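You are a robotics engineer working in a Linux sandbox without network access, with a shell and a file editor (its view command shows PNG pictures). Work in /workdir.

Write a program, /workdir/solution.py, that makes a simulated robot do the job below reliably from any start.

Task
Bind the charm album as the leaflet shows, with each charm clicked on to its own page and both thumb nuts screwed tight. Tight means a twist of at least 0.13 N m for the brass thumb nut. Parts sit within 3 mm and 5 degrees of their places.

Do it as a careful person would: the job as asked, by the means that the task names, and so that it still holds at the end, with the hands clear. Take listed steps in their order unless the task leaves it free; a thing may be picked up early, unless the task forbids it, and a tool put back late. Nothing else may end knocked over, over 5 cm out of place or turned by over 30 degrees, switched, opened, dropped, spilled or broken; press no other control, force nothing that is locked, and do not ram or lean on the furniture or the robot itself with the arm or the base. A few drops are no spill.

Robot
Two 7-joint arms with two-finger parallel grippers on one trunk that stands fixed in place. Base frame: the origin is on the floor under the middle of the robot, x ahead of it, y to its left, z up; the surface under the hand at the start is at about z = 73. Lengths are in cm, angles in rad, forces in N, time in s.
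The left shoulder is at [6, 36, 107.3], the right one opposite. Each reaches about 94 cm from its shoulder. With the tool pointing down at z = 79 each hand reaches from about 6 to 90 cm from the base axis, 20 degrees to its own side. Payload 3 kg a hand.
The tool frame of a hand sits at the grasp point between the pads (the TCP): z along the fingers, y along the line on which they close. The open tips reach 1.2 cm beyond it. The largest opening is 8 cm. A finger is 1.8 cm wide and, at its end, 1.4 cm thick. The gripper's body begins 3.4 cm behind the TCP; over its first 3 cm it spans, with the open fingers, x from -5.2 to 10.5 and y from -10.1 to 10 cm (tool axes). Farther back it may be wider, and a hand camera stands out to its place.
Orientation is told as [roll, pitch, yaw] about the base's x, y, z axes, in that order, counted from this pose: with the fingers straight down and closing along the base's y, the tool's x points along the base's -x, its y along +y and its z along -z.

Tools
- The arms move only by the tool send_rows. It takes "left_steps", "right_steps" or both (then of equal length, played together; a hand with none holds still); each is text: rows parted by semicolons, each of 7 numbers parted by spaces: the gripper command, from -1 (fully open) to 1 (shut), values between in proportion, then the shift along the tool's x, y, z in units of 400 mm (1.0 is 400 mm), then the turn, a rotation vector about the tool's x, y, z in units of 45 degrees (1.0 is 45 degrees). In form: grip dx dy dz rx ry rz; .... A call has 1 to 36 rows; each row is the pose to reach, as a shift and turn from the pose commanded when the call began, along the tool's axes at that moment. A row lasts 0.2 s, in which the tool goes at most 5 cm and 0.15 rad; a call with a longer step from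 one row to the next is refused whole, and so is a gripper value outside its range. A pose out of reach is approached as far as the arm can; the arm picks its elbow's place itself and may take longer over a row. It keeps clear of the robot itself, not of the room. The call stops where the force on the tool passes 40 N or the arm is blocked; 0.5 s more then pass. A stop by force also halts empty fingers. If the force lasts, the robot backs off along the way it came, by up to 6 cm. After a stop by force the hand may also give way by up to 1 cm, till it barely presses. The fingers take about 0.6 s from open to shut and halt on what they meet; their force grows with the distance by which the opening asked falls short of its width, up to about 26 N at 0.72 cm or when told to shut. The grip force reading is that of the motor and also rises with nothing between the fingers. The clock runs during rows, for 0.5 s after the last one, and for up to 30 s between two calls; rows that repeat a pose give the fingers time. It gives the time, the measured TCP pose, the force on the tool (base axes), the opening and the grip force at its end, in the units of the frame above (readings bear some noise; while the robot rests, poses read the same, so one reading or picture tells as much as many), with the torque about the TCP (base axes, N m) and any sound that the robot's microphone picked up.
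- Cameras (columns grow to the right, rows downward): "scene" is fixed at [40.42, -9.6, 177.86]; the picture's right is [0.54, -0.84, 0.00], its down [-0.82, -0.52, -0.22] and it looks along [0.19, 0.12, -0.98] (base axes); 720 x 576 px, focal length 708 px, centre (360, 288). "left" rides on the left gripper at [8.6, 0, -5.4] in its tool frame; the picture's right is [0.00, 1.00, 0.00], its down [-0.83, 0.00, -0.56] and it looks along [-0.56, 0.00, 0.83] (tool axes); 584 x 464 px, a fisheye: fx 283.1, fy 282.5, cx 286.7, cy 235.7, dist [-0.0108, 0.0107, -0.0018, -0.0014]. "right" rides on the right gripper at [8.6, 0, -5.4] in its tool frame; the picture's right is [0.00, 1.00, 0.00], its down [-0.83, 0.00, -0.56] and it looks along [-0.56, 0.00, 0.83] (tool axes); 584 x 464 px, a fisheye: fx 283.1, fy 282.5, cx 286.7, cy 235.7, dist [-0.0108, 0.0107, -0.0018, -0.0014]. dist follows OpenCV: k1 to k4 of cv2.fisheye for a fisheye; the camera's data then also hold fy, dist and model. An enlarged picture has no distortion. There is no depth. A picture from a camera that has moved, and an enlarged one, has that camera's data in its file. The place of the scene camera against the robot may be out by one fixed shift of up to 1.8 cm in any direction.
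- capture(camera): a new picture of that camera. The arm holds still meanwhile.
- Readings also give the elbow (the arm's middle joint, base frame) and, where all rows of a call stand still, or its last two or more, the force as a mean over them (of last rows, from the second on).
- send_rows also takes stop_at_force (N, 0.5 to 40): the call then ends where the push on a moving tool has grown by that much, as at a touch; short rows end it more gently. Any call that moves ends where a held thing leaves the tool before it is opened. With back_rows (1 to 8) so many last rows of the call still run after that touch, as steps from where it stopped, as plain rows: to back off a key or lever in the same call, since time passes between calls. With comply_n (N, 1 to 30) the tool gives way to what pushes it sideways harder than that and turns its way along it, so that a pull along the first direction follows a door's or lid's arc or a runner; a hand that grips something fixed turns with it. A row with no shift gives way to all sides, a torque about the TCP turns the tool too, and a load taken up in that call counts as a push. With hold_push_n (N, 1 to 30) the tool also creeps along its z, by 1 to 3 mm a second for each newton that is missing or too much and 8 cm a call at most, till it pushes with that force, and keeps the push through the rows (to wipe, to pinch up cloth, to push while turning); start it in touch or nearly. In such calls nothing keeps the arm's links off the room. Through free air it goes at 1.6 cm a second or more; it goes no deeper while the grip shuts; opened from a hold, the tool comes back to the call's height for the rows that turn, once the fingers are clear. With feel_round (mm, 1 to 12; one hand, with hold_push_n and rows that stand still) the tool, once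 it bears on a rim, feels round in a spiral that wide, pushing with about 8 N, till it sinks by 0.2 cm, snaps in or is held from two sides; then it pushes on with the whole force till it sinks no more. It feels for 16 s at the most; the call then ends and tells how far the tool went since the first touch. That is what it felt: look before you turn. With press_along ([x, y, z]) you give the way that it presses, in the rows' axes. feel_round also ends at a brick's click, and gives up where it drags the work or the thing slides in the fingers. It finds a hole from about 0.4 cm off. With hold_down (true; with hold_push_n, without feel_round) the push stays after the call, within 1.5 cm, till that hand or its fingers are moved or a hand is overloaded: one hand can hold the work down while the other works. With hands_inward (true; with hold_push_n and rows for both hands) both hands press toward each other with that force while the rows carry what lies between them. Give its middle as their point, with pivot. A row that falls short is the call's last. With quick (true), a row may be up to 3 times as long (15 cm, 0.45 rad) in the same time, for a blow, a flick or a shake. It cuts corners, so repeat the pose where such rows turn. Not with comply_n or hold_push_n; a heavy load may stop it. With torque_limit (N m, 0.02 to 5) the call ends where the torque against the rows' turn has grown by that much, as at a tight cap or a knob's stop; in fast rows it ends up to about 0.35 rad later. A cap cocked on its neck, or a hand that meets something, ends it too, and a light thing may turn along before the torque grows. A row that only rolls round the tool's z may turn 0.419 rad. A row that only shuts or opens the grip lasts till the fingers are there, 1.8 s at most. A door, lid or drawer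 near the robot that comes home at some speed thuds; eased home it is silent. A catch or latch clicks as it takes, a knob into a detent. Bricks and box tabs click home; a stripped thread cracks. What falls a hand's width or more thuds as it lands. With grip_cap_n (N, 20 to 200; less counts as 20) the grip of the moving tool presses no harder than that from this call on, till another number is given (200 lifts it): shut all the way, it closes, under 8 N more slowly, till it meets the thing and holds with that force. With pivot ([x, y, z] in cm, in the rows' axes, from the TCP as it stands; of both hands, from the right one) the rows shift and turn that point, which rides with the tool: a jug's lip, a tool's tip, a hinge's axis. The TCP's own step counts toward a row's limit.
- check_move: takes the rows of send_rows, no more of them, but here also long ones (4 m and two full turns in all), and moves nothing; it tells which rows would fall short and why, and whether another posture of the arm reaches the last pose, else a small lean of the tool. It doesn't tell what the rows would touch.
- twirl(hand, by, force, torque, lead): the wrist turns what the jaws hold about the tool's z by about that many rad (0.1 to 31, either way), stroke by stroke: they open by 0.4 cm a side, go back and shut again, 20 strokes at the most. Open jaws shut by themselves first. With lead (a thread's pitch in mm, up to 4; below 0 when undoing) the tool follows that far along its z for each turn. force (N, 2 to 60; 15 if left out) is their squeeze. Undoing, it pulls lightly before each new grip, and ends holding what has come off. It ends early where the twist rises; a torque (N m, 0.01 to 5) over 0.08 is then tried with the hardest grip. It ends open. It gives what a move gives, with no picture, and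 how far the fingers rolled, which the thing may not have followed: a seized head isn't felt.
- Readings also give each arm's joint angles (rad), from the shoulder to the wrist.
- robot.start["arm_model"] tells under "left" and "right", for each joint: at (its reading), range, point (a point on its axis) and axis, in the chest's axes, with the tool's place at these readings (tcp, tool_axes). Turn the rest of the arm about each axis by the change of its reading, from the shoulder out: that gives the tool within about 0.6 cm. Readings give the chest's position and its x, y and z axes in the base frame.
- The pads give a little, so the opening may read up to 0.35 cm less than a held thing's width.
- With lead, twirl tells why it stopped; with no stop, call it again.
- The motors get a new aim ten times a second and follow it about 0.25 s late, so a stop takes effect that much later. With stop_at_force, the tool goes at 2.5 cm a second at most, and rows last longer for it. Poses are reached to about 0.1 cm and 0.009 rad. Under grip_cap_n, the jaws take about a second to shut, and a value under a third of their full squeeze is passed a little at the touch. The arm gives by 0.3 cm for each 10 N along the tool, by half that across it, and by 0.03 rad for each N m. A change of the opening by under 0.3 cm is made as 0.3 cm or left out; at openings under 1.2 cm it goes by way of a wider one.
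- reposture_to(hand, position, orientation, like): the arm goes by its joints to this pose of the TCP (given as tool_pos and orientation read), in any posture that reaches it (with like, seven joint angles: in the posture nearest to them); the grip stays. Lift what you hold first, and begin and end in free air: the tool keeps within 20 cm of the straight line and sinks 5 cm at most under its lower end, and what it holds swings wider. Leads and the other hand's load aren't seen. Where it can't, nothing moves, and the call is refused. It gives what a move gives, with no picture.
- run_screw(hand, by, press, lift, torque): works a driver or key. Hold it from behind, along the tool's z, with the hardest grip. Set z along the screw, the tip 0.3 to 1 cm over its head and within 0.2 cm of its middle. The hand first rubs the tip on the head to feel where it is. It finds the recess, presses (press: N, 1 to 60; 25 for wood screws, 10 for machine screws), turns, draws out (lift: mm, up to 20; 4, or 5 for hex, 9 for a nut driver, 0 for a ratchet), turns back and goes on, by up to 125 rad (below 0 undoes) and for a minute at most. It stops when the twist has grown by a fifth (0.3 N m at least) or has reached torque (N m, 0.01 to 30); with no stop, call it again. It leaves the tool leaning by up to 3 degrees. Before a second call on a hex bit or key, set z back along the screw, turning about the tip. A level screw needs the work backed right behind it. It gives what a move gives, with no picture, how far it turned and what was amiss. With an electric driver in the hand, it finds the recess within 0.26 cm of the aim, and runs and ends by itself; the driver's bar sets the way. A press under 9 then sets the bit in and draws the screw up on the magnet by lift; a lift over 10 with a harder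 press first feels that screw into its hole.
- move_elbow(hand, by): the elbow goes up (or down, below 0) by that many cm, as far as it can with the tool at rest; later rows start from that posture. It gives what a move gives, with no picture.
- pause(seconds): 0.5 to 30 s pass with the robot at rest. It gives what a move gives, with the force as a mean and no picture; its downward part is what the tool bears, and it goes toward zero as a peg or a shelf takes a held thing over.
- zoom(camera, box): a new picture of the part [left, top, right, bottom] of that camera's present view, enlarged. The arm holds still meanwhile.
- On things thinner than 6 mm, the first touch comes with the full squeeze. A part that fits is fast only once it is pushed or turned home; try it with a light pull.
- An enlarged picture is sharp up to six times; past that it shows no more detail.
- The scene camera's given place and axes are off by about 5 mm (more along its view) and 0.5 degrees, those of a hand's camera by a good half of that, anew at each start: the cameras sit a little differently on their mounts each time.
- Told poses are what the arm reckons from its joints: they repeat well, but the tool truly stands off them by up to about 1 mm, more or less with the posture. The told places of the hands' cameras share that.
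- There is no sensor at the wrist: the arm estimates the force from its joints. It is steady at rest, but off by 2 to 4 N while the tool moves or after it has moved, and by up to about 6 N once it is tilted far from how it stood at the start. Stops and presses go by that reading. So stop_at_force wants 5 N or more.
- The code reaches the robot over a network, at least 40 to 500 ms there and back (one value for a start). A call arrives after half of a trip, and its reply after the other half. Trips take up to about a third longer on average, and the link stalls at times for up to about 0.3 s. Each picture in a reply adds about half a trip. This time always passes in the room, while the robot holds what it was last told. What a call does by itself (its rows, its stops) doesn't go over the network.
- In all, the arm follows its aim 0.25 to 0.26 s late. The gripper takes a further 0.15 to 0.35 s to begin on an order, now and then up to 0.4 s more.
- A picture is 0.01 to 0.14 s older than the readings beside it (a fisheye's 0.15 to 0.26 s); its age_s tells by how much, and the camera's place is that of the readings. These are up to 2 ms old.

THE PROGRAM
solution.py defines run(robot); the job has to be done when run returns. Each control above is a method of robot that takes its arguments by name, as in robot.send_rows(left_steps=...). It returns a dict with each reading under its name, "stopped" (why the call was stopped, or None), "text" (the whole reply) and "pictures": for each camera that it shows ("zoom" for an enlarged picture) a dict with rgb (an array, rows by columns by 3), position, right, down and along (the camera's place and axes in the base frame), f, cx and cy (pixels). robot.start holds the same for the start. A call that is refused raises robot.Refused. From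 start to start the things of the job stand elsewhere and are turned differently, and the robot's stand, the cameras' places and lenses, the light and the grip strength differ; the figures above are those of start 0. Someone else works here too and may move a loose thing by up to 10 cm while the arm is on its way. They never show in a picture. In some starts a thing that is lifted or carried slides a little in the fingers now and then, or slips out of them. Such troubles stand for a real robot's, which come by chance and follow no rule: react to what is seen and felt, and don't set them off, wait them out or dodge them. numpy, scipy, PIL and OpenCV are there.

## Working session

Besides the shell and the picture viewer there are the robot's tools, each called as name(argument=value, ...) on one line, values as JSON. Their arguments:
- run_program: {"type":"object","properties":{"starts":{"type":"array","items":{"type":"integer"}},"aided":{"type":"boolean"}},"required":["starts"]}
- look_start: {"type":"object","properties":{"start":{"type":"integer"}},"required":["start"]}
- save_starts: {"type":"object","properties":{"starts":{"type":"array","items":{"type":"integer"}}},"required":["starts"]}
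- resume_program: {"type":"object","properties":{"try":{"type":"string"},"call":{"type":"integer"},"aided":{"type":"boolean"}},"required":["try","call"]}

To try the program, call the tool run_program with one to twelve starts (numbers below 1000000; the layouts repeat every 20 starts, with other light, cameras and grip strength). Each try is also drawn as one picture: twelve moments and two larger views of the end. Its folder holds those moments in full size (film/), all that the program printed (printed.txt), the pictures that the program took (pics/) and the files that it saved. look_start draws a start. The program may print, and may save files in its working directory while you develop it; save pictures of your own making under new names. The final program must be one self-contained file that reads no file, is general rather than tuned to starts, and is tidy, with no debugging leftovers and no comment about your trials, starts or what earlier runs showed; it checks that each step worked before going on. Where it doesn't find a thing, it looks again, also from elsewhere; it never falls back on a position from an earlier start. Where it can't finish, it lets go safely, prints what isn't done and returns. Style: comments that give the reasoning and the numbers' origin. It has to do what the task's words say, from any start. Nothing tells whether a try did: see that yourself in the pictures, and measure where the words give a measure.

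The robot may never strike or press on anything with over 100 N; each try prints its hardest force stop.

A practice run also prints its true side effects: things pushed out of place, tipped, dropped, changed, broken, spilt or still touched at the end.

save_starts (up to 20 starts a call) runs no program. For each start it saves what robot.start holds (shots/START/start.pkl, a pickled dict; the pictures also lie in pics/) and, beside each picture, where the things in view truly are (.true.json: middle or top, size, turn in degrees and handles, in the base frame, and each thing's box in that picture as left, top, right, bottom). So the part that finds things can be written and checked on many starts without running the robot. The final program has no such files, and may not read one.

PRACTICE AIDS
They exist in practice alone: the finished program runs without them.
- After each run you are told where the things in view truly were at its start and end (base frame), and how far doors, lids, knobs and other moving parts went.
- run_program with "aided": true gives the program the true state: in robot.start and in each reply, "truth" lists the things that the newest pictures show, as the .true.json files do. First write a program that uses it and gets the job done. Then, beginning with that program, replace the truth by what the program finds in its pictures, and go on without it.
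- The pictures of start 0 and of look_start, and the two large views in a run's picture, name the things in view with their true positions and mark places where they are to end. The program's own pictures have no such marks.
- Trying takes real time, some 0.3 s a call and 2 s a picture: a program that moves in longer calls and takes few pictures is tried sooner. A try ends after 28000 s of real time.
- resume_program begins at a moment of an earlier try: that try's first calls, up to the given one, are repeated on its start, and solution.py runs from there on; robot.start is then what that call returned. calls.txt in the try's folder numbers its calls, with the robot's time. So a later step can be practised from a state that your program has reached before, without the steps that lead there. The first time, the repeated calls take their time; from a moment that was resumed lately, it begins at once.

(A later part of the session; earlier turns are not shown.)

```bash
cd /workdir; cat runs/019_start213/printed.txt | cut -c1-170
```

```text
   1 left spot [ 54.  24. 110.] [ 0.26 -0.18 -0.02  2.2  -0.    1.12  0.25] 0.02 
   4 right spot [ 54. -24. 110.] [ 0.09 -0.18  0.15  2.2   0.03  1.12  0.22] 0.1 
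   7 left over [ 55.  -7. 107.] [ 0.48  0.29  0.23  1.72 -0.01  1.09  0.72] 1.2 
   9 left over [ 55.  15. 107.] [ 0.34 -0.03  0.11  2.06 -0.07  1.16  0.47] 2.06 
  13 left home [ 42.  52. 105.] [ 0.01 -0.49 -0.4   2.57 -0.22  1.04 -0.24] 0.11 
  14 right over [ 55. -29. 107.] [ 0.04 -0.15  0.1   2.25  0.02  1.05  0.13] 0.1 
  17 right over [ 55. -51. 107.] [-0.14 -0.1  -0.15  2.19 -0.02  1.05 -0.28] 0.06 
  19 right home [ 42. -52. 105.] [-0.21 -0.46 -0.2   2.58 -0.1   1.01 -0.34] 0.06 
  21 left home [ 42.  52. 105.] [ 0.01 -0.49 -0.4   2.58 -0.22  1.03 -0.24] 0.07 
   reposture 1.8 [-0.42 -0.45  0.    2.59  0.    1.   -0.42] (np.float64(0.01414213562373843), np.float64(0.33408884199827066)) 
  28 left low  [49. -6. 84.] [ 0.38  0.54  0.4   2.01 -0.33  0.65 -1.73] 0.16 
  30 left low  [ 64. -12.  84.] [ 0.46  0.98  0.36  1.21 -0.35  1.01 -1.92] 0.04 
  35 left home [ 42.  52. 105.] [-0.31 -0.44 -0.1   2.58 -0.05  1.   -0.38] 0.27 
  39 left low  [58. 27. 84.] [ 0.07  0.33  0.09  2.32 -0.07  0.49 -1.74] 0.16 
  42 left low  [55. 43. 84.] [-0.24  0.28  0.08  2.4  -0.04  0.46 -2.3 ] 0.09 
  46 left home [ 42.  52. 105.] [-0.43 -0.45  0.02  2.58  0.01  1.   -0.42] 0.11 
  50 left low  [54. 42. 84.] [-0.19  0.25  0.06  2.45 -0.03  0.45 -1.96] 0.13 
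  55 left low  [59. 43. 84.] [ 0.23  0.39 -0.34  2.26  0.24  0.53  0.42] 0.13 
  58 left home [ 42.  52. 105.] [ 0.1  -0.51 -0.5   2.58 -0.28  1.03 -0.2 ] 0.1 
  66 left low  [49. 34. 84.] [ 0.83  0.21 -0.72  2.61  0.35  0.41 -3.41] 0.09 
  70 left low  [ 49. -15.  84.] [ 1.23  0.71 -0.41  1.71  0.38  0.8  -2.7 ] 0.15 
  77 left home [ 42.  52. 105.] [ 0.46 -0.65 -0.81  2.56 -0.51  1.12 -0.01] 0.07 
  85 left low  [54.  3. 84.] [ 2.74 -0.86 -2.08  2.01 -1.    0.91 -2.68] 0.06 
  91 left low  [47. 20. 84.] [ 2.48 -0.31 -2.19  2.56 -0.58  0.47 -0.07] 0.05 
  95 left home [ 42.  52. 105.] [ 2.03  0.56 -2.48  2.57  0.38  1.07 -0.72] 0.14 
   reposture 5.8 [-0.42 -0.45  0.    2.58  0.    1.   -0.42] (np.float64(0.0489897948556609), np.float64(0.162056923403532)) 
 107 left low  [ 50. -16.  84.] [ 0.48  0.76  0.46  1.65 -0.43  0.83 -1.14] 0.18 
 111 left low  [64. 27. 84.] [-0.15  0.48  0.29  2.08 -0.23  0.61 -1.32] 0.07 
 115 left home [ 42.  52. 105.] [-0.51 -0.45  0.09  2.58  0.04  1.01 -0.45] 0.04 
 118 left low  [65. 22. 84.] [-0.08  0.54  0.32  1.98 -0.27  0.65  0.73] 0.2 
 121 left low  [57.  2. 84.] [ 0.18  0.57  0.41  1.96 -0.36  0.68  0.87] 0.14 
 126 left home [ 42.  52. 105.] [-0.45 -0.44  0.03  2.58  0.02  1.   -0.43] 0.24 
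 128 right home [ 52. -62.  92.] [-0.23  0.17 -0.29  2.29  0.07  0.69 -0.57] 0.04 
   reposture 1.5 [-0.45  0.16 -0.07  2.29  0.01  0.69 -0.53] (np.float64(0.029999999999986083), np.float64(0.3670864833180953)) 
 135 right low  [58. -1. 84.] [ 0.15  0.63  0.47  1.88 -0.41  0.73 -1.12] 0.33 
 138 right low  [49. -5. 84.] [-0.16  0.48  0.75  2.25 -0.6   0.6  -2.17] 0.09 
 144 right home [ 52. -62.  92.] [-0.69  0.17  0.18  2.29 -0.05  0.69 -0.48] 0.07 
 149 right low  [43. -9. 84.] [-0.15  0.28  0.72  2.51 -0.44  0.45 -1.36] 0.07 
 152 right low  [60.  4. 84.] [ 0.32  0.69  0.35  1.73 -0.32  0.78 -0.14] 0.1 
 157 right home [ 52. -62.  92.] [-0.45  0.16 -0.07  2.29  0.01  0.69 -0.52] 0.2 
 161 right low  [ 56. -18.  84.] [ 0.01  0.36  0.32  2.3  -0.22  0.52 -0.37] 0.12 
 164 right low  [ 56. -35.  84.] [-0.14  0.28  0.15  2.4  -0.08  0.46 -0.14] 0.07 
 167 right home [ 52. -62.  92.] [-0.46  0.16 -0.06  2.29  0.01  0.68 -0.52] 0.15 
 171 right low  [44. -2. 84.] [ 0.24  0.32  0.45  2.38 -0.29  0.49 -0.58] 0.26 
 175 right low  [ 46. -40.  84.] [-0.45  0.08  0.34  2.73 -0.07  0.34 -2.3 ] 0.05 
 180 right home [ 52. -62.  92.] [-0.6   0.16  0.08  2.29 -0.02  0.68 -0.5 ] 0.11 
 185 right low  [ 55. -13.  84.] [-0.13  0.42  0.54  2.25 -0.41  0.56 -1.67] 0.08 
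 188 right low  [ 51. -15.  84.] [ 0.1   0.28  0.32  2.41 -0.19  0.47 -0.39] 0.06 
 192 right home [ 52. -62.  92.] [-0.41  0.17 -0.11  2.29  0.03  0.68 -0.54] 0.1 
 199 right low  [50. 14. 84.] [ 0.34  0.74  0.57  1.75 -0.53  0.81 -1.86] 0.08 
 204 right low  [ 59. -43.  84.] [-0.12  0.36 -0.01  2.26  0.01  0.52 -0.38] 0.21 
 207 right home [ 52. -62.  92.] [-0.34  0.16 -0.17  2.29  0.05  0.69 -0.55] 0.14 
 210 right low  [ 56. -42.  84.] [-0.25  0.29  0.12  2.4  -0.09  0.46 -1.5 ] 0.13 
 215 right low  [ 63. -21.  84.] [ 0.45  0.48 -0.19  2.05  0.16  0.62  1.03] 0.12 
 219 right home [ 52. -62.  92.] [-0.18  0.18 -0.33  2.29  0.1   0.68 -0.59] 0.14 
 221 left home [52. 62. 92.] [-0.48  0.17 -0.03  2.29  0.    0.69 -0.52] 0.02 
   reposture 1.1 [-0.48  0.16 -0.03  2.29  0.    0.69 -0.52] (np.float64(0.030000000000001446), np.float64(0.38452235788399586)) 
 227 left low  [45. 18. 84.] [ 0.06  0.15  0.35  2.62 -0.14  0.37  0.38] 0.18 
 230 left low  [56. 41. 84.] [-0.09  0.28 -0.01  2.4   0.    0.46  1.37] 0.06 
 234 left home [52. 62. 92.] [-0.53  0.16  0.01  2.3  -0.01  0.68 -0.51] 0.12 
 239 left low  [ 42. -13.  84.] [ 0.47  0.58  0.48  1.97 -0.41  0.68  0.9 ] 0.27 
 245 left low  [64.  8. 84.] [-0.3   0.84  0.85  1.78 -0.8   0.9  -2.03] 0.11 
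 251 left home [52. 62. 92.] [-0.95  0.18  0.43  2.29 -0.12  0.68 -0.43] 0.03 
 256 left low  [46. -4. 84.] [ 0.05  0.57  0.72  2.12 -0.6   0.68  0.52] 0.12 
 260 left low  [54. 28. 84.] [-0.28  0.28  0.4   2.44 -0.24  0.45  1.24] 0.14 
 263 left home [52. 62. 92.] [-0.89  0.17  0.37  2.29 -0.09  0.69 -0.45] 0.09 
 267 left low  [47. 37. 84.] [-0.43  0.11  0.38  2.69 -0.11  0.36  1.78] 0.13 
 272 left low  [49. 14. 84.] [-0.37  0.38  0.79  2.42 -0.56  0.52  0.34] 0.14 
 276 left home [52. 62. 92.] [-1.13  0.21  0.61  2.29 -0.18  0.69 -0.4 ] 0.25 
 282 left low  [46. 35. 84.] [-1.16  0.19  1.09  2.71 -0.48  0.37 -2.49] 0.11 
 290 left low  [59. 17. 84.] [ 0.1   0.43  0.23  2.15 -0.17  0.57  1.45] 0.06 
 294 left home [52. 62. 92.] [-0.6   0.16  0.08  2.29 -0.02  0.68 -0.5 ] 0.18 
 297 left low  [56. 32. 84.] [-0.38  0.32  0.43  2.37 -0.27  0.5  -0.99] 0.26 
 302 left low  [42.  9. 84.] [-0.42  0.36  0.96  2.52 -0.66  0.5  -2.52] 0.11 
 309 left home [52. 62. 92.] [-1.09  0.2   0.57  2.29 -0.17  0.7  -0.39] 0.02 
 316 left low  [59. -2. 84.] [-0.16  0.9   0.9   1.76 -0.87  0.93 -2.06] 0.05 
 319 left low  [57. 14. 84.] [-0.45  0.59  0.84  2.17 -0.7   0.69 -1.31] 0.07 
 324 left home [52. 62. 92.] [-1.06  0.18  0.55  2.3  -0.15  0.69 -0.41] 0.15 
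 325 right home [ 58. -58.  90.] [-0.09  0.31 -0.31  2.16  0.14  0.69 -0.5 ] 0.05 
   reposture 1.7 [-0.39  0.29 -0.01  2.16 -0.    0.69 -0.4 ] (np.float64(0.10440306508910455), np.float64(0.3533341573259122)) 
 330 right low  [ 57. -30.  84.] [-0.14  0.32  0.23  2.34 -0.15  0.49 -0.65] 0.18 
 334 right low  [60.  7. 84.] [ 0.35  0.77  0.37  1.61 -0.35  0.83 -0.62] 0.07 
 339 right home [ 58. -58.  90.] [-0.35  0.29 -0.05  2.17  0.02  0.69 -0.41] 0.18 
 344 right low  [61.  4. 84.] [ 0.31  0.74  0.36  1.66 -0.34  0.81 -0.56] 0.08 
 348 right low  [61.  3. 84.] [ 0.02  0.82  0.7   1.69 -0.65  0.87 -2.35] 0.04 
 355 right home [ 58. -58.  90.] [-0.47  0.29  0.07  2.16 -0.03  0.68 -0.38] 0.11 
 360 right low  [59.  3. 84.] [ 0.5   0.64  0.14  1.79 -0.13  0.73  1.83] 0.15 
 366 right low  [53. 10. 84.] [ 0.17  0.79  0.69  1.75 -0.65  0.85 -0.67] 0.11 
 372 right home [ 58. -58.  90.] [-0.72  0.32  0.32  2.15 -0.15  0.69 -0.3 ] 0.47 
 375 right low  [ 47. -28.  84.] [-0.45  0.13  0.61  2.68 -0.21  0.37 -0.05] 0.11 
 378 right low  [50.  3. 84.] [ 0.03  0.61  0.7   2.03 -0.61  0.7  -0.34] 0.06 
 383 right home [ 58. -58.  90.] [-0.78  0.32  0.38  2.16 -0.18  0.7  -0.27] 0.08 
 389 right low  [47. -2. 84.] [-0.26  0.56  0.91  2.25 -0.76  0.66 -1.79] 0.12 
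 391 right low  [50. -3. 84.] [-0.23  0.61  0.86  2.16 -0.74  0.7  -1.77] 0.04 
 397 right home [ 58. -58.  90.] [-0.75  0.31  0.35  2.16 -0.17  0.7  -0.28] 0.04 
 405 right low  [ 56. -24.  84.] [-0.77  0.56  0.96  2.3  -0.79  0.65 -2.81] 0.09 
 410 right low  [45. -5. 84.] [ 0.04  0.33  0.59  2.41 -0.38  0.49 -0.15] 0.09 
 414 right home [ 58. -58.  90.] [-0.6   0.3   0.2   2.17 -0.1   0.68 -0.33] 0.11 
 419 right low  [52.  5. 84.] [ 0.2   0.61  0.56  1.95 -0.49  0.71 -0.26] 0.2 
 423 right low  [ 55. -43.  84.] [-0.27  0.29  0.12  2.4  -0.08  0.47  0.64] 0.19 
 426 right home [ 58. -58.  90.] [-0.56  0.29  0.16  2.17 -0.06  0.68 -0.36] 0.03 
```

```bash
cd /workdir && ls && wc -l src/* && cat mk.sh && cat exp/dbg.py && cat src/s1_*.py src/s2_*.py
```

```text
base.py
dev
exp
mk.sh
mont.py
pics
runs
shots
show.py
solution.py
src
start0
v
   226 src/s1_geometry.py
   278 src/s2_vision.py
   204 src/s3_hands.py
   209 src/s4_bench.py
   245 src/s5_plan.py
   209 src/s6_survey.py
   259 src/s7_arms.py
   443 src/s8_job.py
  2073 total
#!/bin/sh
# usage: mk.sh [extra files]  -> solution.py
cat src/s[0-9]_*.py "$@" > solution.py && python3 -c "import ast;ast.parse(open('solution.py').read())"

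import pickle
np.set_printoptions(precision=2,suppress=True,linewidth=170)
_N=[0]; _T=[0.0]; LIMIT=1500; TRIES=6
_note=Hand.note
def _noted(self,reply):
    _T[0]=reply['time']
    if _T[0]>LIMIT: raise SystemExit('dev time limit')
    return _note(self,reply)
Hand.note=_noted
def change(a,b): return untwist(inv(a)@b)*(1,1,1,57.3,57.3,57.3)
def debug(*a,view=None,shape=None,frame=None,job=None,**extra):
    tag='    '
    if job is not None:
        b=job.bench
        pickle.dump(dict(board=b.board,album=b.album,leaflet=b.leaflet,parts=[{k:v for k,v in vars(p).items() if k not in('shape','page')} for p in b.parts],hands=[dict(mount=h.mount,opening=h.opening,beyond=h.beyond) for h in job.hands]),open('state_%04d.pkl'%_T[0],'wb'))
    if view is not None:
        ims=[]; vs=view if isinstance(view,list) else [view]
        for v in vs:
            im=v.rgb[...,::-1].copy()
            if shape is not None and frame is not None:
                P,_=visible_edges(shape,frame,v)
                for u in v.project(apply(frame,P)): cv2.circle(im,tuple(int(x) for x in u*16),20,(255,0,255),-1,cv2.LINE_AA,4)
            ims.append(im)
        _N[0]+=1; tag='d%03d'%_N[0]
        hh=max(i.shape[0] for i in ims)
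        cv2.imwrite(tag+'_'+a[0]+'.jpg',np.hstack([np.pad(i,((0,hh-i.shape[0]),(0,0),(0,0))) for i in ims]))
        pickle.dump(dict(views=[(dict(v.picture,rgb=None,png=cv2.imencode('.jpg',v.rgb,[1,97])[1]),v.camera,v.screens) for v in vs],frame=frame,args=a,**extra),open(tag+'.pkl','wb'))
    print('%4d'%_T[0],tag,*[round(float(x),2) if isinstance(x,(float,np.floating)) else np.array(x) if isinstance(x,(tuple,list)) else x for x in a])

import re
from collections import namedtuple
from contextlib import suppress
from copy import copy
from functools import lru_cache
from itertools import islice

import cv2
import numpy as np
from numpy.linalg import inv, norm
from scipy.optimize import least_squares
from scipy.spatial.transform import Rotation

UP = np.array([0.0, 0.0, 1.0])


class Trouble(Exception):
    """A step did not work; the text says which and how."""


# --------------------------------------------------------------------------- poses (4 x 4, cm)

def pose(position=(0, 0, 0), rotation=None):
    result = np.eye(4)
    result[:3, 3] = position
    if rotation is not None:
        result[:3, :3] = rotation
    return result


def turn(axis, degrees):
    return pose(rotation=Rotation.from_euler(axis, degrees, degrees=True).as_matrix())


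def twist(six):
    """The pose of a shift (cm) and a rotation vector (rad)."""
    return pose(six[:3], Rotation.from_rotvec(six[3:]).as_matrix())


def untwist(frame):
    return np.r_[frame[:3, 3], Rotation.from_matrix(frame[:3, :3]).as_rotvec()]


def apply(frame, points):
    return np.asarray(points, float) @ frame[:3, :3].T + frame[:3, 3]


def raised(frame, height):
    return pose(UP * height) @ frame


def apart(a, b):
    """Distance (cm) and angle (degrees) between two poses."""
    six = untwist(inv(a) @ b)
    return norm(six[:3]), np.degrees(norm(six[3:]))


def tilt(frame):
    """Degrees between the frame's z and the vertical, whichever way up."""
    return np.degrees(np.arccos(min(1.0, abs(frame[2, 2]))))


def heading(frame):
    return np.degrees(np.arctan2(frame[1, 0], frame[0, 0]))


def levelled(frame, height):
    return pose((*frame[:2, 3], height)) @ turn("z", heading(frame))


def wrap(angle, period=360.0):
    return (angle + period / 2) % period - period / 2


def grid(*axes):
    return np.stack(np.meshgrid(*axes, indexing="ij"), -1).reshape(-1, len(axes)).astype(float)


def span(reach, step):
    count = int(round(reach / step))
    return np.arange(-count, count + 1) * step


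# --------------------------------------------------------------------------- shapes

def polar(radii, degrees):
    angles = np.radians(degrees)
    return np.c_[np.cos(angles), np.sin(angles)] * np.reshape(radii, (-1, 1))


def toothed(count, profile):
    """An outline that repeats a profile of (degrees, radius) corners count times."""
    angles, radii = np.array(profile, float).T
    return np.vstack([polar(radii, angles + k * 360 / count) for k in range(count)])


def along_outline(corners, spacing):
    """Points along a closed outline, clear of its corners, and their tangents."""
    points, tangents = [], []
    for a, b in zip(corners, np.roll(corners, -1, 0)):
        count = max(1, round(norm(b - a) / spacing))
        points.append(a + np.outer((np.arange(count) + 0.5) / count, b - a))
        tangents.append(np.tile((b - a) / norm(b - a), (count, 1)))
    return np.vstack(points), np.vstack(tangents)


def circle(centre, radius, count=16):
    """A clockwise ring, so that as a hole it has the material on its left like an outline."""
    angles = -np.arange(count) * 360 / count
    return centre + polar(radius, angles), polar(1, angles - 90)


def at_height(flat, height=0.0):
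    return np.c_[flat, np.full(len(flat), height)]


class Plate:
    """A flat part: an outline with round holes, given a thickness. The origin is its middle.

    Its outline is the same after a turn by period degrees (0: any), and turned over about its x; if it is
    sided, its z is the face that has to end up. A pinch is a line through two opposite walls: its direction
    in degrees and how far it passes from the middle. Makeshifts are pinches that hold it less well.
    """

    def __init__(self, corners, thick, holes, bore, period, pinches, makeshifts=(), sided=False, spacing=0.2):
        self.corners, self.thick, self.period, self.sided = np.array(corners, float), thick, period, sided
        self.holes = np.array(holes, float)
        self.pinches = [(*pinch, True) for pinch in pinches] + [(*pinch, False) for pinch in makeshifts]
        self.radius = norm(self.corners, axis=1).max()
        rim = along_outline(self.corners, spacing)
        rings = [circle(hole, bore) for hole in self.holes]
        self.points = np.vstack([rim[0]] + [ring[0] for ring in rings])
        self.tangents = np.vstack([rim[1]] + [ring[1] for ring in rings])
        self.on_rim = np.arange(len(self.points)) < len(rim[0])
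        inner = grid(*[np.linspace(-0.6 * half, 0.6 * half, int(1.4 * half) + 2) for half in self.box()[:2]])
        face = np.vstack([self.corners, rim[0], self.holes, inner])
        self.solid = np.vstack([at_height(face, thick / 2), at_height(face, -thick / 2)])

    def box(self):
        return np.r_[np.abs(self.corners).max(0), self.thick / 2]

    def edges(self, eyes):
        """Points and tangents of both faces' edges, and which of them each eye (n x 3) sees."""
        outward = self.tangents[:, ::-1] * [1, -1]
        rays = eyes[:, None, :2] - self.points
        # The far face's rim shows where the wall turns to the eye by 15 degrees or more.
        wall = ((rays * outward).sum(2) > 0.25 * norm(rays, axis=2)) & self.on_rim
        # The near face's holes show from some 10 degrees over that face.
        half = self.thick / 2
        least = half + 0.17 * norm(rays, axis=2) * ~self.on_rim
        seen = np.hstack([wall | (side * eyes[:, 2:] > least) for side in (1, -1)])
        points = np.vstack([at_height(self.points, half), at_height(self.points, -half)])
        return points, np.vstack([at_height(self.tangents)] * 2), seen


# All sizes were measured in enlarged pictures. Pages, strips and the album share their axes: x runs
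# from the spine to the tag hole, z is up.
SPINE_X, POST_Y, PIN_X = -5.3, 2.0, 2.4
POST_RADIUS, POST_TIP_RADIUS, POST_HEIGHT = 0.25, 0.15, 6.35
PIN_HEIGHT = 0.65
# The posts' thread ends in a small ledge this far under their tips, on which a hole can catch.
LEDGE = 0.91
# A strip or a page is best held in line with both holes: then a push of the posts can't pivot it in the pads.
PAGE = Plate([(-6.2, -2.9), (4.7, -2.9), (6.2, -1.4), (6.2, 1.4), (4.7, 2.9), (-6.2, 2.9)], 0.3,
             [(SPINE_X, -POST_Y), (SPINE_X, POST_Y), (5.3, 0)], 0.3, 360, [(90, -SPINE_X)], grid([90], (3, 0, -3)),
             sided=True, spacing=0.3)
STRIP = Plate([(-0.9, -2.9), (0.9, -2.9), (0.9, 2.9), (-0.9, 2.9)], 0.8,
              [(0, -POST_Y), (0, POST_Y)], 0.3, 180, [(90, 0)], grid([0], span(2.1, 0.7)))
ANY_WAY = grid(np.arange(0, 180, 15), [0])
NUT = Plate(toothed(40, [(0, 0.88)]), 1.1, [(0, 0)], 0.28, 0, ANY_WAY)


def charm(count, profile, period, pinches=ANY_WAY, makeshifts=()):
    return Plate(toothed(count, profile), 0.8, [(0, 0)], 0.29, period, pinches, makeshifts, sided=True)


RING = charm(40, [(0, 1.2)], 0)
FLOWER = charm(6, [(0, 1.3), (7.5, 1.28), (15, 1.22), (22.5, 1.13), (30, 1.02), (37.5, 1.13),
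                   (45, 1.22), (52.5, 1.28)], 60)
HEXAGON = charm(6, [(0, 1.35)], 60, grid([30, 90, 150], [0]), grid([0, 60, 120], [0]))
SUN = charm(12, [(0, 1.4), (15, 1.05)], 30)
COG = charm(10, [(-11.25, 1.1), (-4.75, 1.4), (4.75, 1.4), (11.25, 1.1)], 36)


class Posts:
    """The posts at those feet from a height up, with the back cover's edges while it lies bare."""

    period = 360

    def __init__(self, feet, height):
        self.feet, self.height = feet, height

    def edges(self, eyes):
        points, tangents = [], []
        if self.height == 0:
            flat = np.abs(PAGE.points[:, 0] - SPINE_X) > 0.31
            points, tangents = [at_height(PAGE.points[flat])], [at_height(PAGE.tangents[flat])]
        heights = np.linspace(self.height + 0.1, POST_HEIGHT - 0.25, 20)
        for foot in self.feet:
            ray = eyes[:, :2].mean(0) - foot
            for side in (1, -1):
                flank = foot + side * POST_RADIUS * ray[::-1] * [1, -1] / norm(ray)
                points.append(np.c_[np.tile(flank, (len(heights), 1)), heights])
                tangents.append(np.tile(UP, (len(heights), 1)))
            ring, ring_tangents = circle(foot, POST_TIP_RADIUS)
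            points.append(at_height(ring, POST_HEIGHT))
            tangents.append(at_height(ring_tangents))
        points = np.vstack(points)
        return points, np.vstack(tangents), np.ones((len(eyes), len(points)), bool)


class Lines:
    """Straight edges, each given by its two ends, that show from any side."""

    period = 360

    def __init__(self, ends, spacing):
        points, tangents = [], []
        for a, b in np.array(ends, float):
            count = max(1, round(norm(b - a) / spacing))
            points.append(a + np.outer((np.arange(count) + 0.5) / count, b - a))
            tangents.append(np.tile((b - a) / norm(b - a), (count, 1)))
        self.points, self.tangents = np.vstack(points), np.vstack(tangents)

    def edges(self, eyes):
        return self.points, self.tangents, np.ones((len(eyes), len(self.points)), bool)


# --------------------------------------------------------------------------- pictures and edge fits

def camera_pose(picture):
    axes = np.array([picture["right"], picture["down"], picture["along"]], float).T
    return pose(picture["position"], Rotation.from_matrix(axes).as_matrix())


def pixels(lens, points):
    """Where points, given in the camera's frame, fall in its picture."""
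    flat = points[..., :2] / np.maximum(points[..., 2:], 1e-3)
    if "dist" in lens:
        off = np.maximum(norm(points[..., :2], axis=-1, keepdims=True), 1e-9)
        angle = np.arctan2(off, points[..., 2:])
        bent = angle * (1 + sum(k * angle ** (2 * i + 2) for i, k in enumerate(lens["dist"])))
        flat = points[..., :2] / off * bent
    return flat * [lens["f"], lens.get("fy", lens["f"])] + [lens["cx"] - 0.5, lens["cy"] - 0.5]


def sample(image, places):
    return cv2.remap(image, places.astype(np.float32), None, cv2.INTER_LINEAR,
                     borderMode=cv2.BORDER_REPLICATE)


def behind_box(eye, points, frame, half):
    """Which points a box (its pose and half sizes) hides from the eye."""
    start, ends = apply(inv(frame), eye), apply(inv(frame), points)
    rays = ends - start
    rays[np.abs(rays) < 1e-9] = 1e-9
    a, b = (-np.asarray(half) - start) / rays, (np.asarray(half) - start) / rays
    enter, leave = np.minimum(a, b).max(-1), np.maximum(a, b).min(-1)
    return (enter < leave) & (enter < 1) & (leave > 0)


class View:
    """A picture, its camera's pose and colour cast, and the boxes (fingers, a held part) that are in the way."""

    def __init__(self, picture, camera, screens=(), cast=None):
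        self.picture, self.camera, self.screens, self.cast = picture, camera, list(screens), cast
        self.rgb = picture["rgb"]
        self.cache = {}

    def project(self, points):
        return pixels(self.picture, apply(inv(self.camera), points))

    def shows(self, points, border=3):
        places = self.project(points)
        seen = ((places > border) & (places < np.array(self.rgb.shape[1::-1]) - border)).all(-1)
        for frame, half in self.screens:
            seen &= ~behind_box(self.camera[:3, 3], points, frame, half)
        return seen

    def scale(self, point):
        """Pixels to the cm at that point."""
        return self.picture["f"] / max(apply(inv(self.camera), point)[2], 1.0)

    def blurred(self, sigma):
        sigma = round(max(sigma, 0.75) * 4) / 4
        if sigma not in self.cache:
            self.cache[sigma] = cv2.GaussianBlur(self.rgb.astype(np.float32), (0, 0), sigma)
        return self.cache[sigma], sigma

    def grey(self, greys):
        """The colour that most of those points show."""
        image, greys = self.blurred(1)[0] + 1, greys[self.shows(greys)]
        return np.median(sample(image, self.project(greys)[None]) if len(greys) > 20 else image, (0, 1))

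    def tones(self, greys):
        """Hue, saturation and lightness against that grey. A close picture shows too little of it for the cast."""
        if "tones" not in self.cache:
            image, grey = self.blurred(1)[0] + 1, self.grey(greys)
            red, green, blue = np.moveaxis(np.log(image / (grey if self.cast is None else self.cast)), 2, 0)
            x, y = red - green, (red + green) / 2 - blue
            self.cache["tones"] = np.degrees(np.arctan2(y, x)), np.hypot(x, y), (image / grey).mean(2)
        return self.cache["tones"]

    def nearness(self, shrink):
        """For 8 directions, how near (0 to 100) each place of the shrunk picture is to such an edge."""
        if ("near", shrink) not in self.cache:
            # Edges are traced at twice the size, so that a hole's or a tooth's still come apart.
            fine = min(1.0, 2 * shrink)
            small = cv2.resize(self.rgb.astype(np.float32), None, fx=fine, fy=fine,
                               interpolation=cv2.INTER_AREA)
            small = cv2.GaussianBlur(small, (0, 0), 0.8)
            dx, dy = cv2.Sobel(small, cv2.CV_32F, 1, 0), cv2.Sobel(small, cv2.CV_32F, 0, 1)
            best = (dx ** 2 + dy ** 2).argmax(2)[..., None]
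            dx, dy = (np.take_along_axis(d, best, 2)[..., 0] for d in (dx, dy))
            edge = cv2.Canny(dx.astype(np.int16), dy.astype(np.int16), 16, 32, L2gradient=True) > 0
            direction = np.degrees(np.arctan2(dx, -dy))
            maps = []
            for k in range(8):
                such = edge & (np.abs(wrap(direction - k * 22.5, 180)) < 22.5)
                away = cv2.distanceTransform((~such).astype(np.uint8), cv2.DIST_L2, 3)
                near = np.clip(1 - away * shrink / fine / 2.5, 0, 1) * 100
                maps.append(cv2.resize(near, None, fx=shrink / fine, fy=shrink / fine,
                                       interpolation=cv2.INTER_AREA).astype(np.uint8))
            self.cache["near", shrink] = np.array(maps)
        return self.cache["near", shrink]

    def trace(self, points, tangents, reach):
        """Seeks an edge within reach (cm) across each tangent.

        Gives the normal (camera frame) of the plane through the camera and the edge found, so that
        its product with a point is the miss in cm, and whether there was an edge at all.
        """
        places = self.project(points)
        along = self.project(points + 0.01 * tangents) - places
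        along /= norm(along, axis=1, keepdims=True) + 1e-12
        across = along[:, ::-1] * [1, -1]
        width = max(2.5, reach * self.scale(points.mean(0)))
        image, sigma = self.blurred(width / 8)
        offsets = np.linspace(-width, width, 25)
        step = offsets[1] - offsets[0]
        line = places[:, None] + across[:, None] * offsets[:, None]
        slope = np.zeros((len(points), len(offsets), 3), np.float32)
        for aside in (-1, 0, 1):
            there = line + aside * sigma * along[:, None]
            slope += sample(image, there + sigma * across[:, None])
            slope -= sample(image, there - sigma * across[:, None])
        slope = norm(slope, axis=2) / 3
        before, middle, after = slope[:, :-2], slope[:, 1:-1], slope[:, 2:]
        # A change under 6 grey levels is grain or the soft edge of a shadow.
        peak = (middle > before) & (middle >= after) & (middle > 6)
        liking = peak * np.sqrt(middle) * np.exp(-1.5 * (offsets[1:-1] / width) ** 2)
        pick = np.arange(len(points)), liking.argmax(1)
        bend = np.minimum(before[pick] - 2 * middle[pick] + after[pick], -1e-6)
        shift = offsets[1:-1][pick[1]] + step * (before[pick] - after[pick]) / (2 * bend)
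        found = peak.any(1)
        edge = places + across * np.where(found, shift, 0)[:, None]
        flat = (edge - [self.picture["cx"] - 0.5, self.picture["cy"] - 0.5]) / self.picture["f"]
        planes = np.c_[across, -(across * flat).sum(1)]
        return planes / norm(planes, axis=1, keepdims=True), found


def visible_edges(shape, frame, view):
    """The shape's edge points and tangents (its own frame) that the view shows."""
    points, tangents, seen = shape.edges(apply(inv(frame), view.camera[:3, 3])[None])
    seen = seen[0] & view.shows(apply(frame, points))
    return points[seen], tangents[seen]


def search(shape, views, frames, shifts, step, keep):
    """Tries every pose with every shift on a grid of step cm, and gives the best unlike ones."""
    frames = np.array(frames)
    middle = frames[:, :3, 3].mean(0)
    total = np.zeros((len(frames), len(shifts)), np.float32)
    for view in views:
        shrink = min(1.0, round(1 / (step * view.scale(middle)), 2))
        moves = np.rint((view.project(middle + shifts) - view.project(middle)) * shrink).astype(int)
        wide = np.abs(moves).max()
        maps = np.pad(view.nearness(shrink), ((0, 1), (wide, wide), (wide, wide)))
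        windows = np.lib.stride_tricks.sliding_window_view(maps, (2 * wide + 1,) * 2, (1, 2))
        eyes = np.einsum("hji,hj->hi", frames[:, :3, :3], view.camera[:3, 3] - frames[:, :3, 3])
        points, tangents, seen = shape.edges(eyes)
        sums = np.zeros((len(frames), 2 * wide + 1, 2 * wide + 1), np.uint16)
        counts = np.zeros(len(frames))
        for i in np.flatnonzero(seen.any(0)):
            point = frames[:, :3, :3] @ points[i] + frames[:, :3, 3]
            place = view.project(point)
            along = view.project(point + 0.01 * frames[:, :3, :3] @ tangents[i]) - place
            direction = np.rint(np.arctan2(along[:, 1], along[:, 0]) * 8 / np.pi).astype(int) % 8
            u, v = np.clip(np.rint((place + 0.5) * shrink - 0.5).astype(int), 0,
                           np.array(windows.shape[2:0:-1]) - 1).T
            shown = seen[:, i] & view.shows(point)
            sums += windows[np.where(shown, direction, 8), v, u]
            counts += shown
        # Each point costs 35, so a pose gains by explaining more edge, not by showing more of it.
        total += sums[:, moves[:, 1] + wide, moves[:, 0] + wide] - 35 * counts[:, None]
    best = total.argmax(1)
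    found = []
    for h in np.argsort(-total.max(1))[:40 * keep]:
        frame = pose(shifts[best[h]]) @ frames[h]
        if all(apart(frame, other)[0] > 3 * step or twisted(shape, frame, other) > 14
               for other in found):
            found.append(frame)
        if len(found) == keep:
            break
    return found


def twisted(shape, a, b):
    """Degrees by which two poses of a shape differ, not counting what looks the same."""
    between = inv(a) @ b
    spin = abs(wrap(heading(between), shape.period)) if shape.period else 0.0
    return max(tilt(between), spin)


def alike(shape, frame, other):
    """Of the poses in which a shape looks as it does in frame, the one nearest to the other."""
    if (inv(other) @ frame)[2, 2] < 0 and not shape.sided:
        frame = frame @ turn("x", 180)
    spin = heading(inv(other) @ frame)
    return frame @ turn("z", (wrap(spin, shape.period) if shape.period else 0.0) - spin)


def refine(shape, views, frame, doubt, reaches, expected=None):
    """Draws a pose to the edges in the views; doubt (6 sigmas) ties it to the expected pose.

    Gives the pose and the share of its visible edge that lies on an edge in the pictures.
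    """
    expected = frame if expected is None else expected
    share = 0.0
    for reach in reaches:
        seen = []
        for view in views:
            points, tangents = visible_edges(shape, frame, view)
            if len(points):
                planes, found = view.trace(apply(frame, points), tangents @ frame[:3, :3].T, reach)
                slack = max(reach / 3, 0.8 / view.scale(frame[:3, 3]))
                seen.append((points, planes @ view.camera[:3, :3].T, view.camera[:3, 3], found, slack))
        if sum(len(entry[0]) for entry in seen) < 20:
            return frame, 0.0
        for _ in range(3):
            matrix = np.diag(1 / np.square(doubt))
            pull = -matrix @ untwist(inv(expected) @ frame)
            hits = []
            for points, planes, eye, found, slack in seen:
                miss = ((apply(frame, points) - eye) * planes).sum(1)
                local = planes @ frame[:3, :3]
                slopes = np.c_[local, np.cross(points, local)]
                weight = found / (1 + (miss / slack) ** 2) ** 2 / (3 * slack) ** 2
                matrix = matrix + slopes.T @ (slopes * weight[:, None])
                pull = pull - slopes.T @ (weight * miss)
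                hits.append(found & (np.abs(miss) < 1.2 * slack))
            frame = frame @ twist(np.linalg.solve(matrix, pull))
        share = float(np.concatenate(hits).mean())
    return frame, share


REACHES = (0.2, 0.15, 0.1, 0.07, 0.045, 0.045)
LOOSE = np.array([1.0, 1.0, 1.0, 0.5, 0.5, 0.5])
LEVEL = np.array([1.0, 1.0, 0.15, 0.004, 0.004, 0.5])
STILL = np.zeros((1, 3))


def locate(shape, views, frames, shifts, doubt, step=0.1, keep=3, guess=None, bonus=lambda frame: 0.0):
    """The best fit, and its share, from the best of the poses and shifts tried and from a guess."""
    # Some poses look much alike from one side, so another has to fit clearly better than the guess.
    starts = [(frame, 0.0) for frame in search(shape, views, frames, shifts, step, keep)]
    starts += [] if guess is None else [(guess, 0.04)]
    fits = [(refine(shape, views, frame, doubt, REACHES), favour) for frame, favour in starts]
    return max(fits, key=lambda entry: entry[0][1] + bonus(entry[0][0]) + entry[1])[0]


def held_fit(shape, view, tool, load):
    """Fits a held part, which may have slid along the pads, pivoted between them or, if round, spun."""
    pivot = pose((0, 0, load[2, 3]))
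    loads = [pivot @ turn("y", angle) @ inv(pivot) @ load for angle in span(15, 2.5 if shape is PAGE else 7.5)]
    if shape.period and len(shape.holes) == 1:
        loads = [one @ turn("z", yaw) for one in loads for yaw in span(shape.period / 2, 6)]
    # So near the camera a shift changes the whole look, so each is tried as a pose of its own.
    frames = [tool @ pose(shift) @ one for shift in grid(span(0.9, 0.15), [0], span(0.45, 0.15)) for one in loads]
    # A pose that turns a face away has fewer edges to get wrong, which must not count in its favour.
    count = len(visible_edges(shape, tool @ load, view)[0]) + 1
    frame, share = locate(shape, [view], frames, STILL, np.array([0.3, 0.3, 0.2, 0.1, 0.1, 0.3]), 0.08, 4, tool @ load,
                          lambda frame: 0.7 * min(1.0, len(visible_edges(shape, frame, view)[0]) / count))
    return inv(tool) @ frame, share


def spins(shape, frame, step=0.3):
    """The pose turned about its own z in steps that move the rim by step cm at most."""
    if not shape.period:
        return [frame]
    count = int(np.ceil(np.radians(shape.period) * shape.radius / step)) + 1
    return [frame @ turn("z", shape.period * k / count) for k in range(count)]


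def any_way_up(shape, position, step):
    """Poses with the part's axis anywhere from upright to level, some 10 degrees apart, and spun about it."""
    spun = np.array(spins(shape, np.eye(4), step))
    frames = []
    for lean in range(0, 91, 10):
        count = max(1, round(36 * np.sin(np.radians(lean))))
        frames += [pose(position) @ turn("z", way) @ turn("y", lean) @ spun for way in np.arange(count) * 360 / count]
    frames = np.concatenate(frames)
    # Nothing here is high enough to prop a part's end more than 2 cm over its middle.
    return frames[np.abs(frames[:, 2, :3] @ shape.solid.T).max(1) < 2.3]
```

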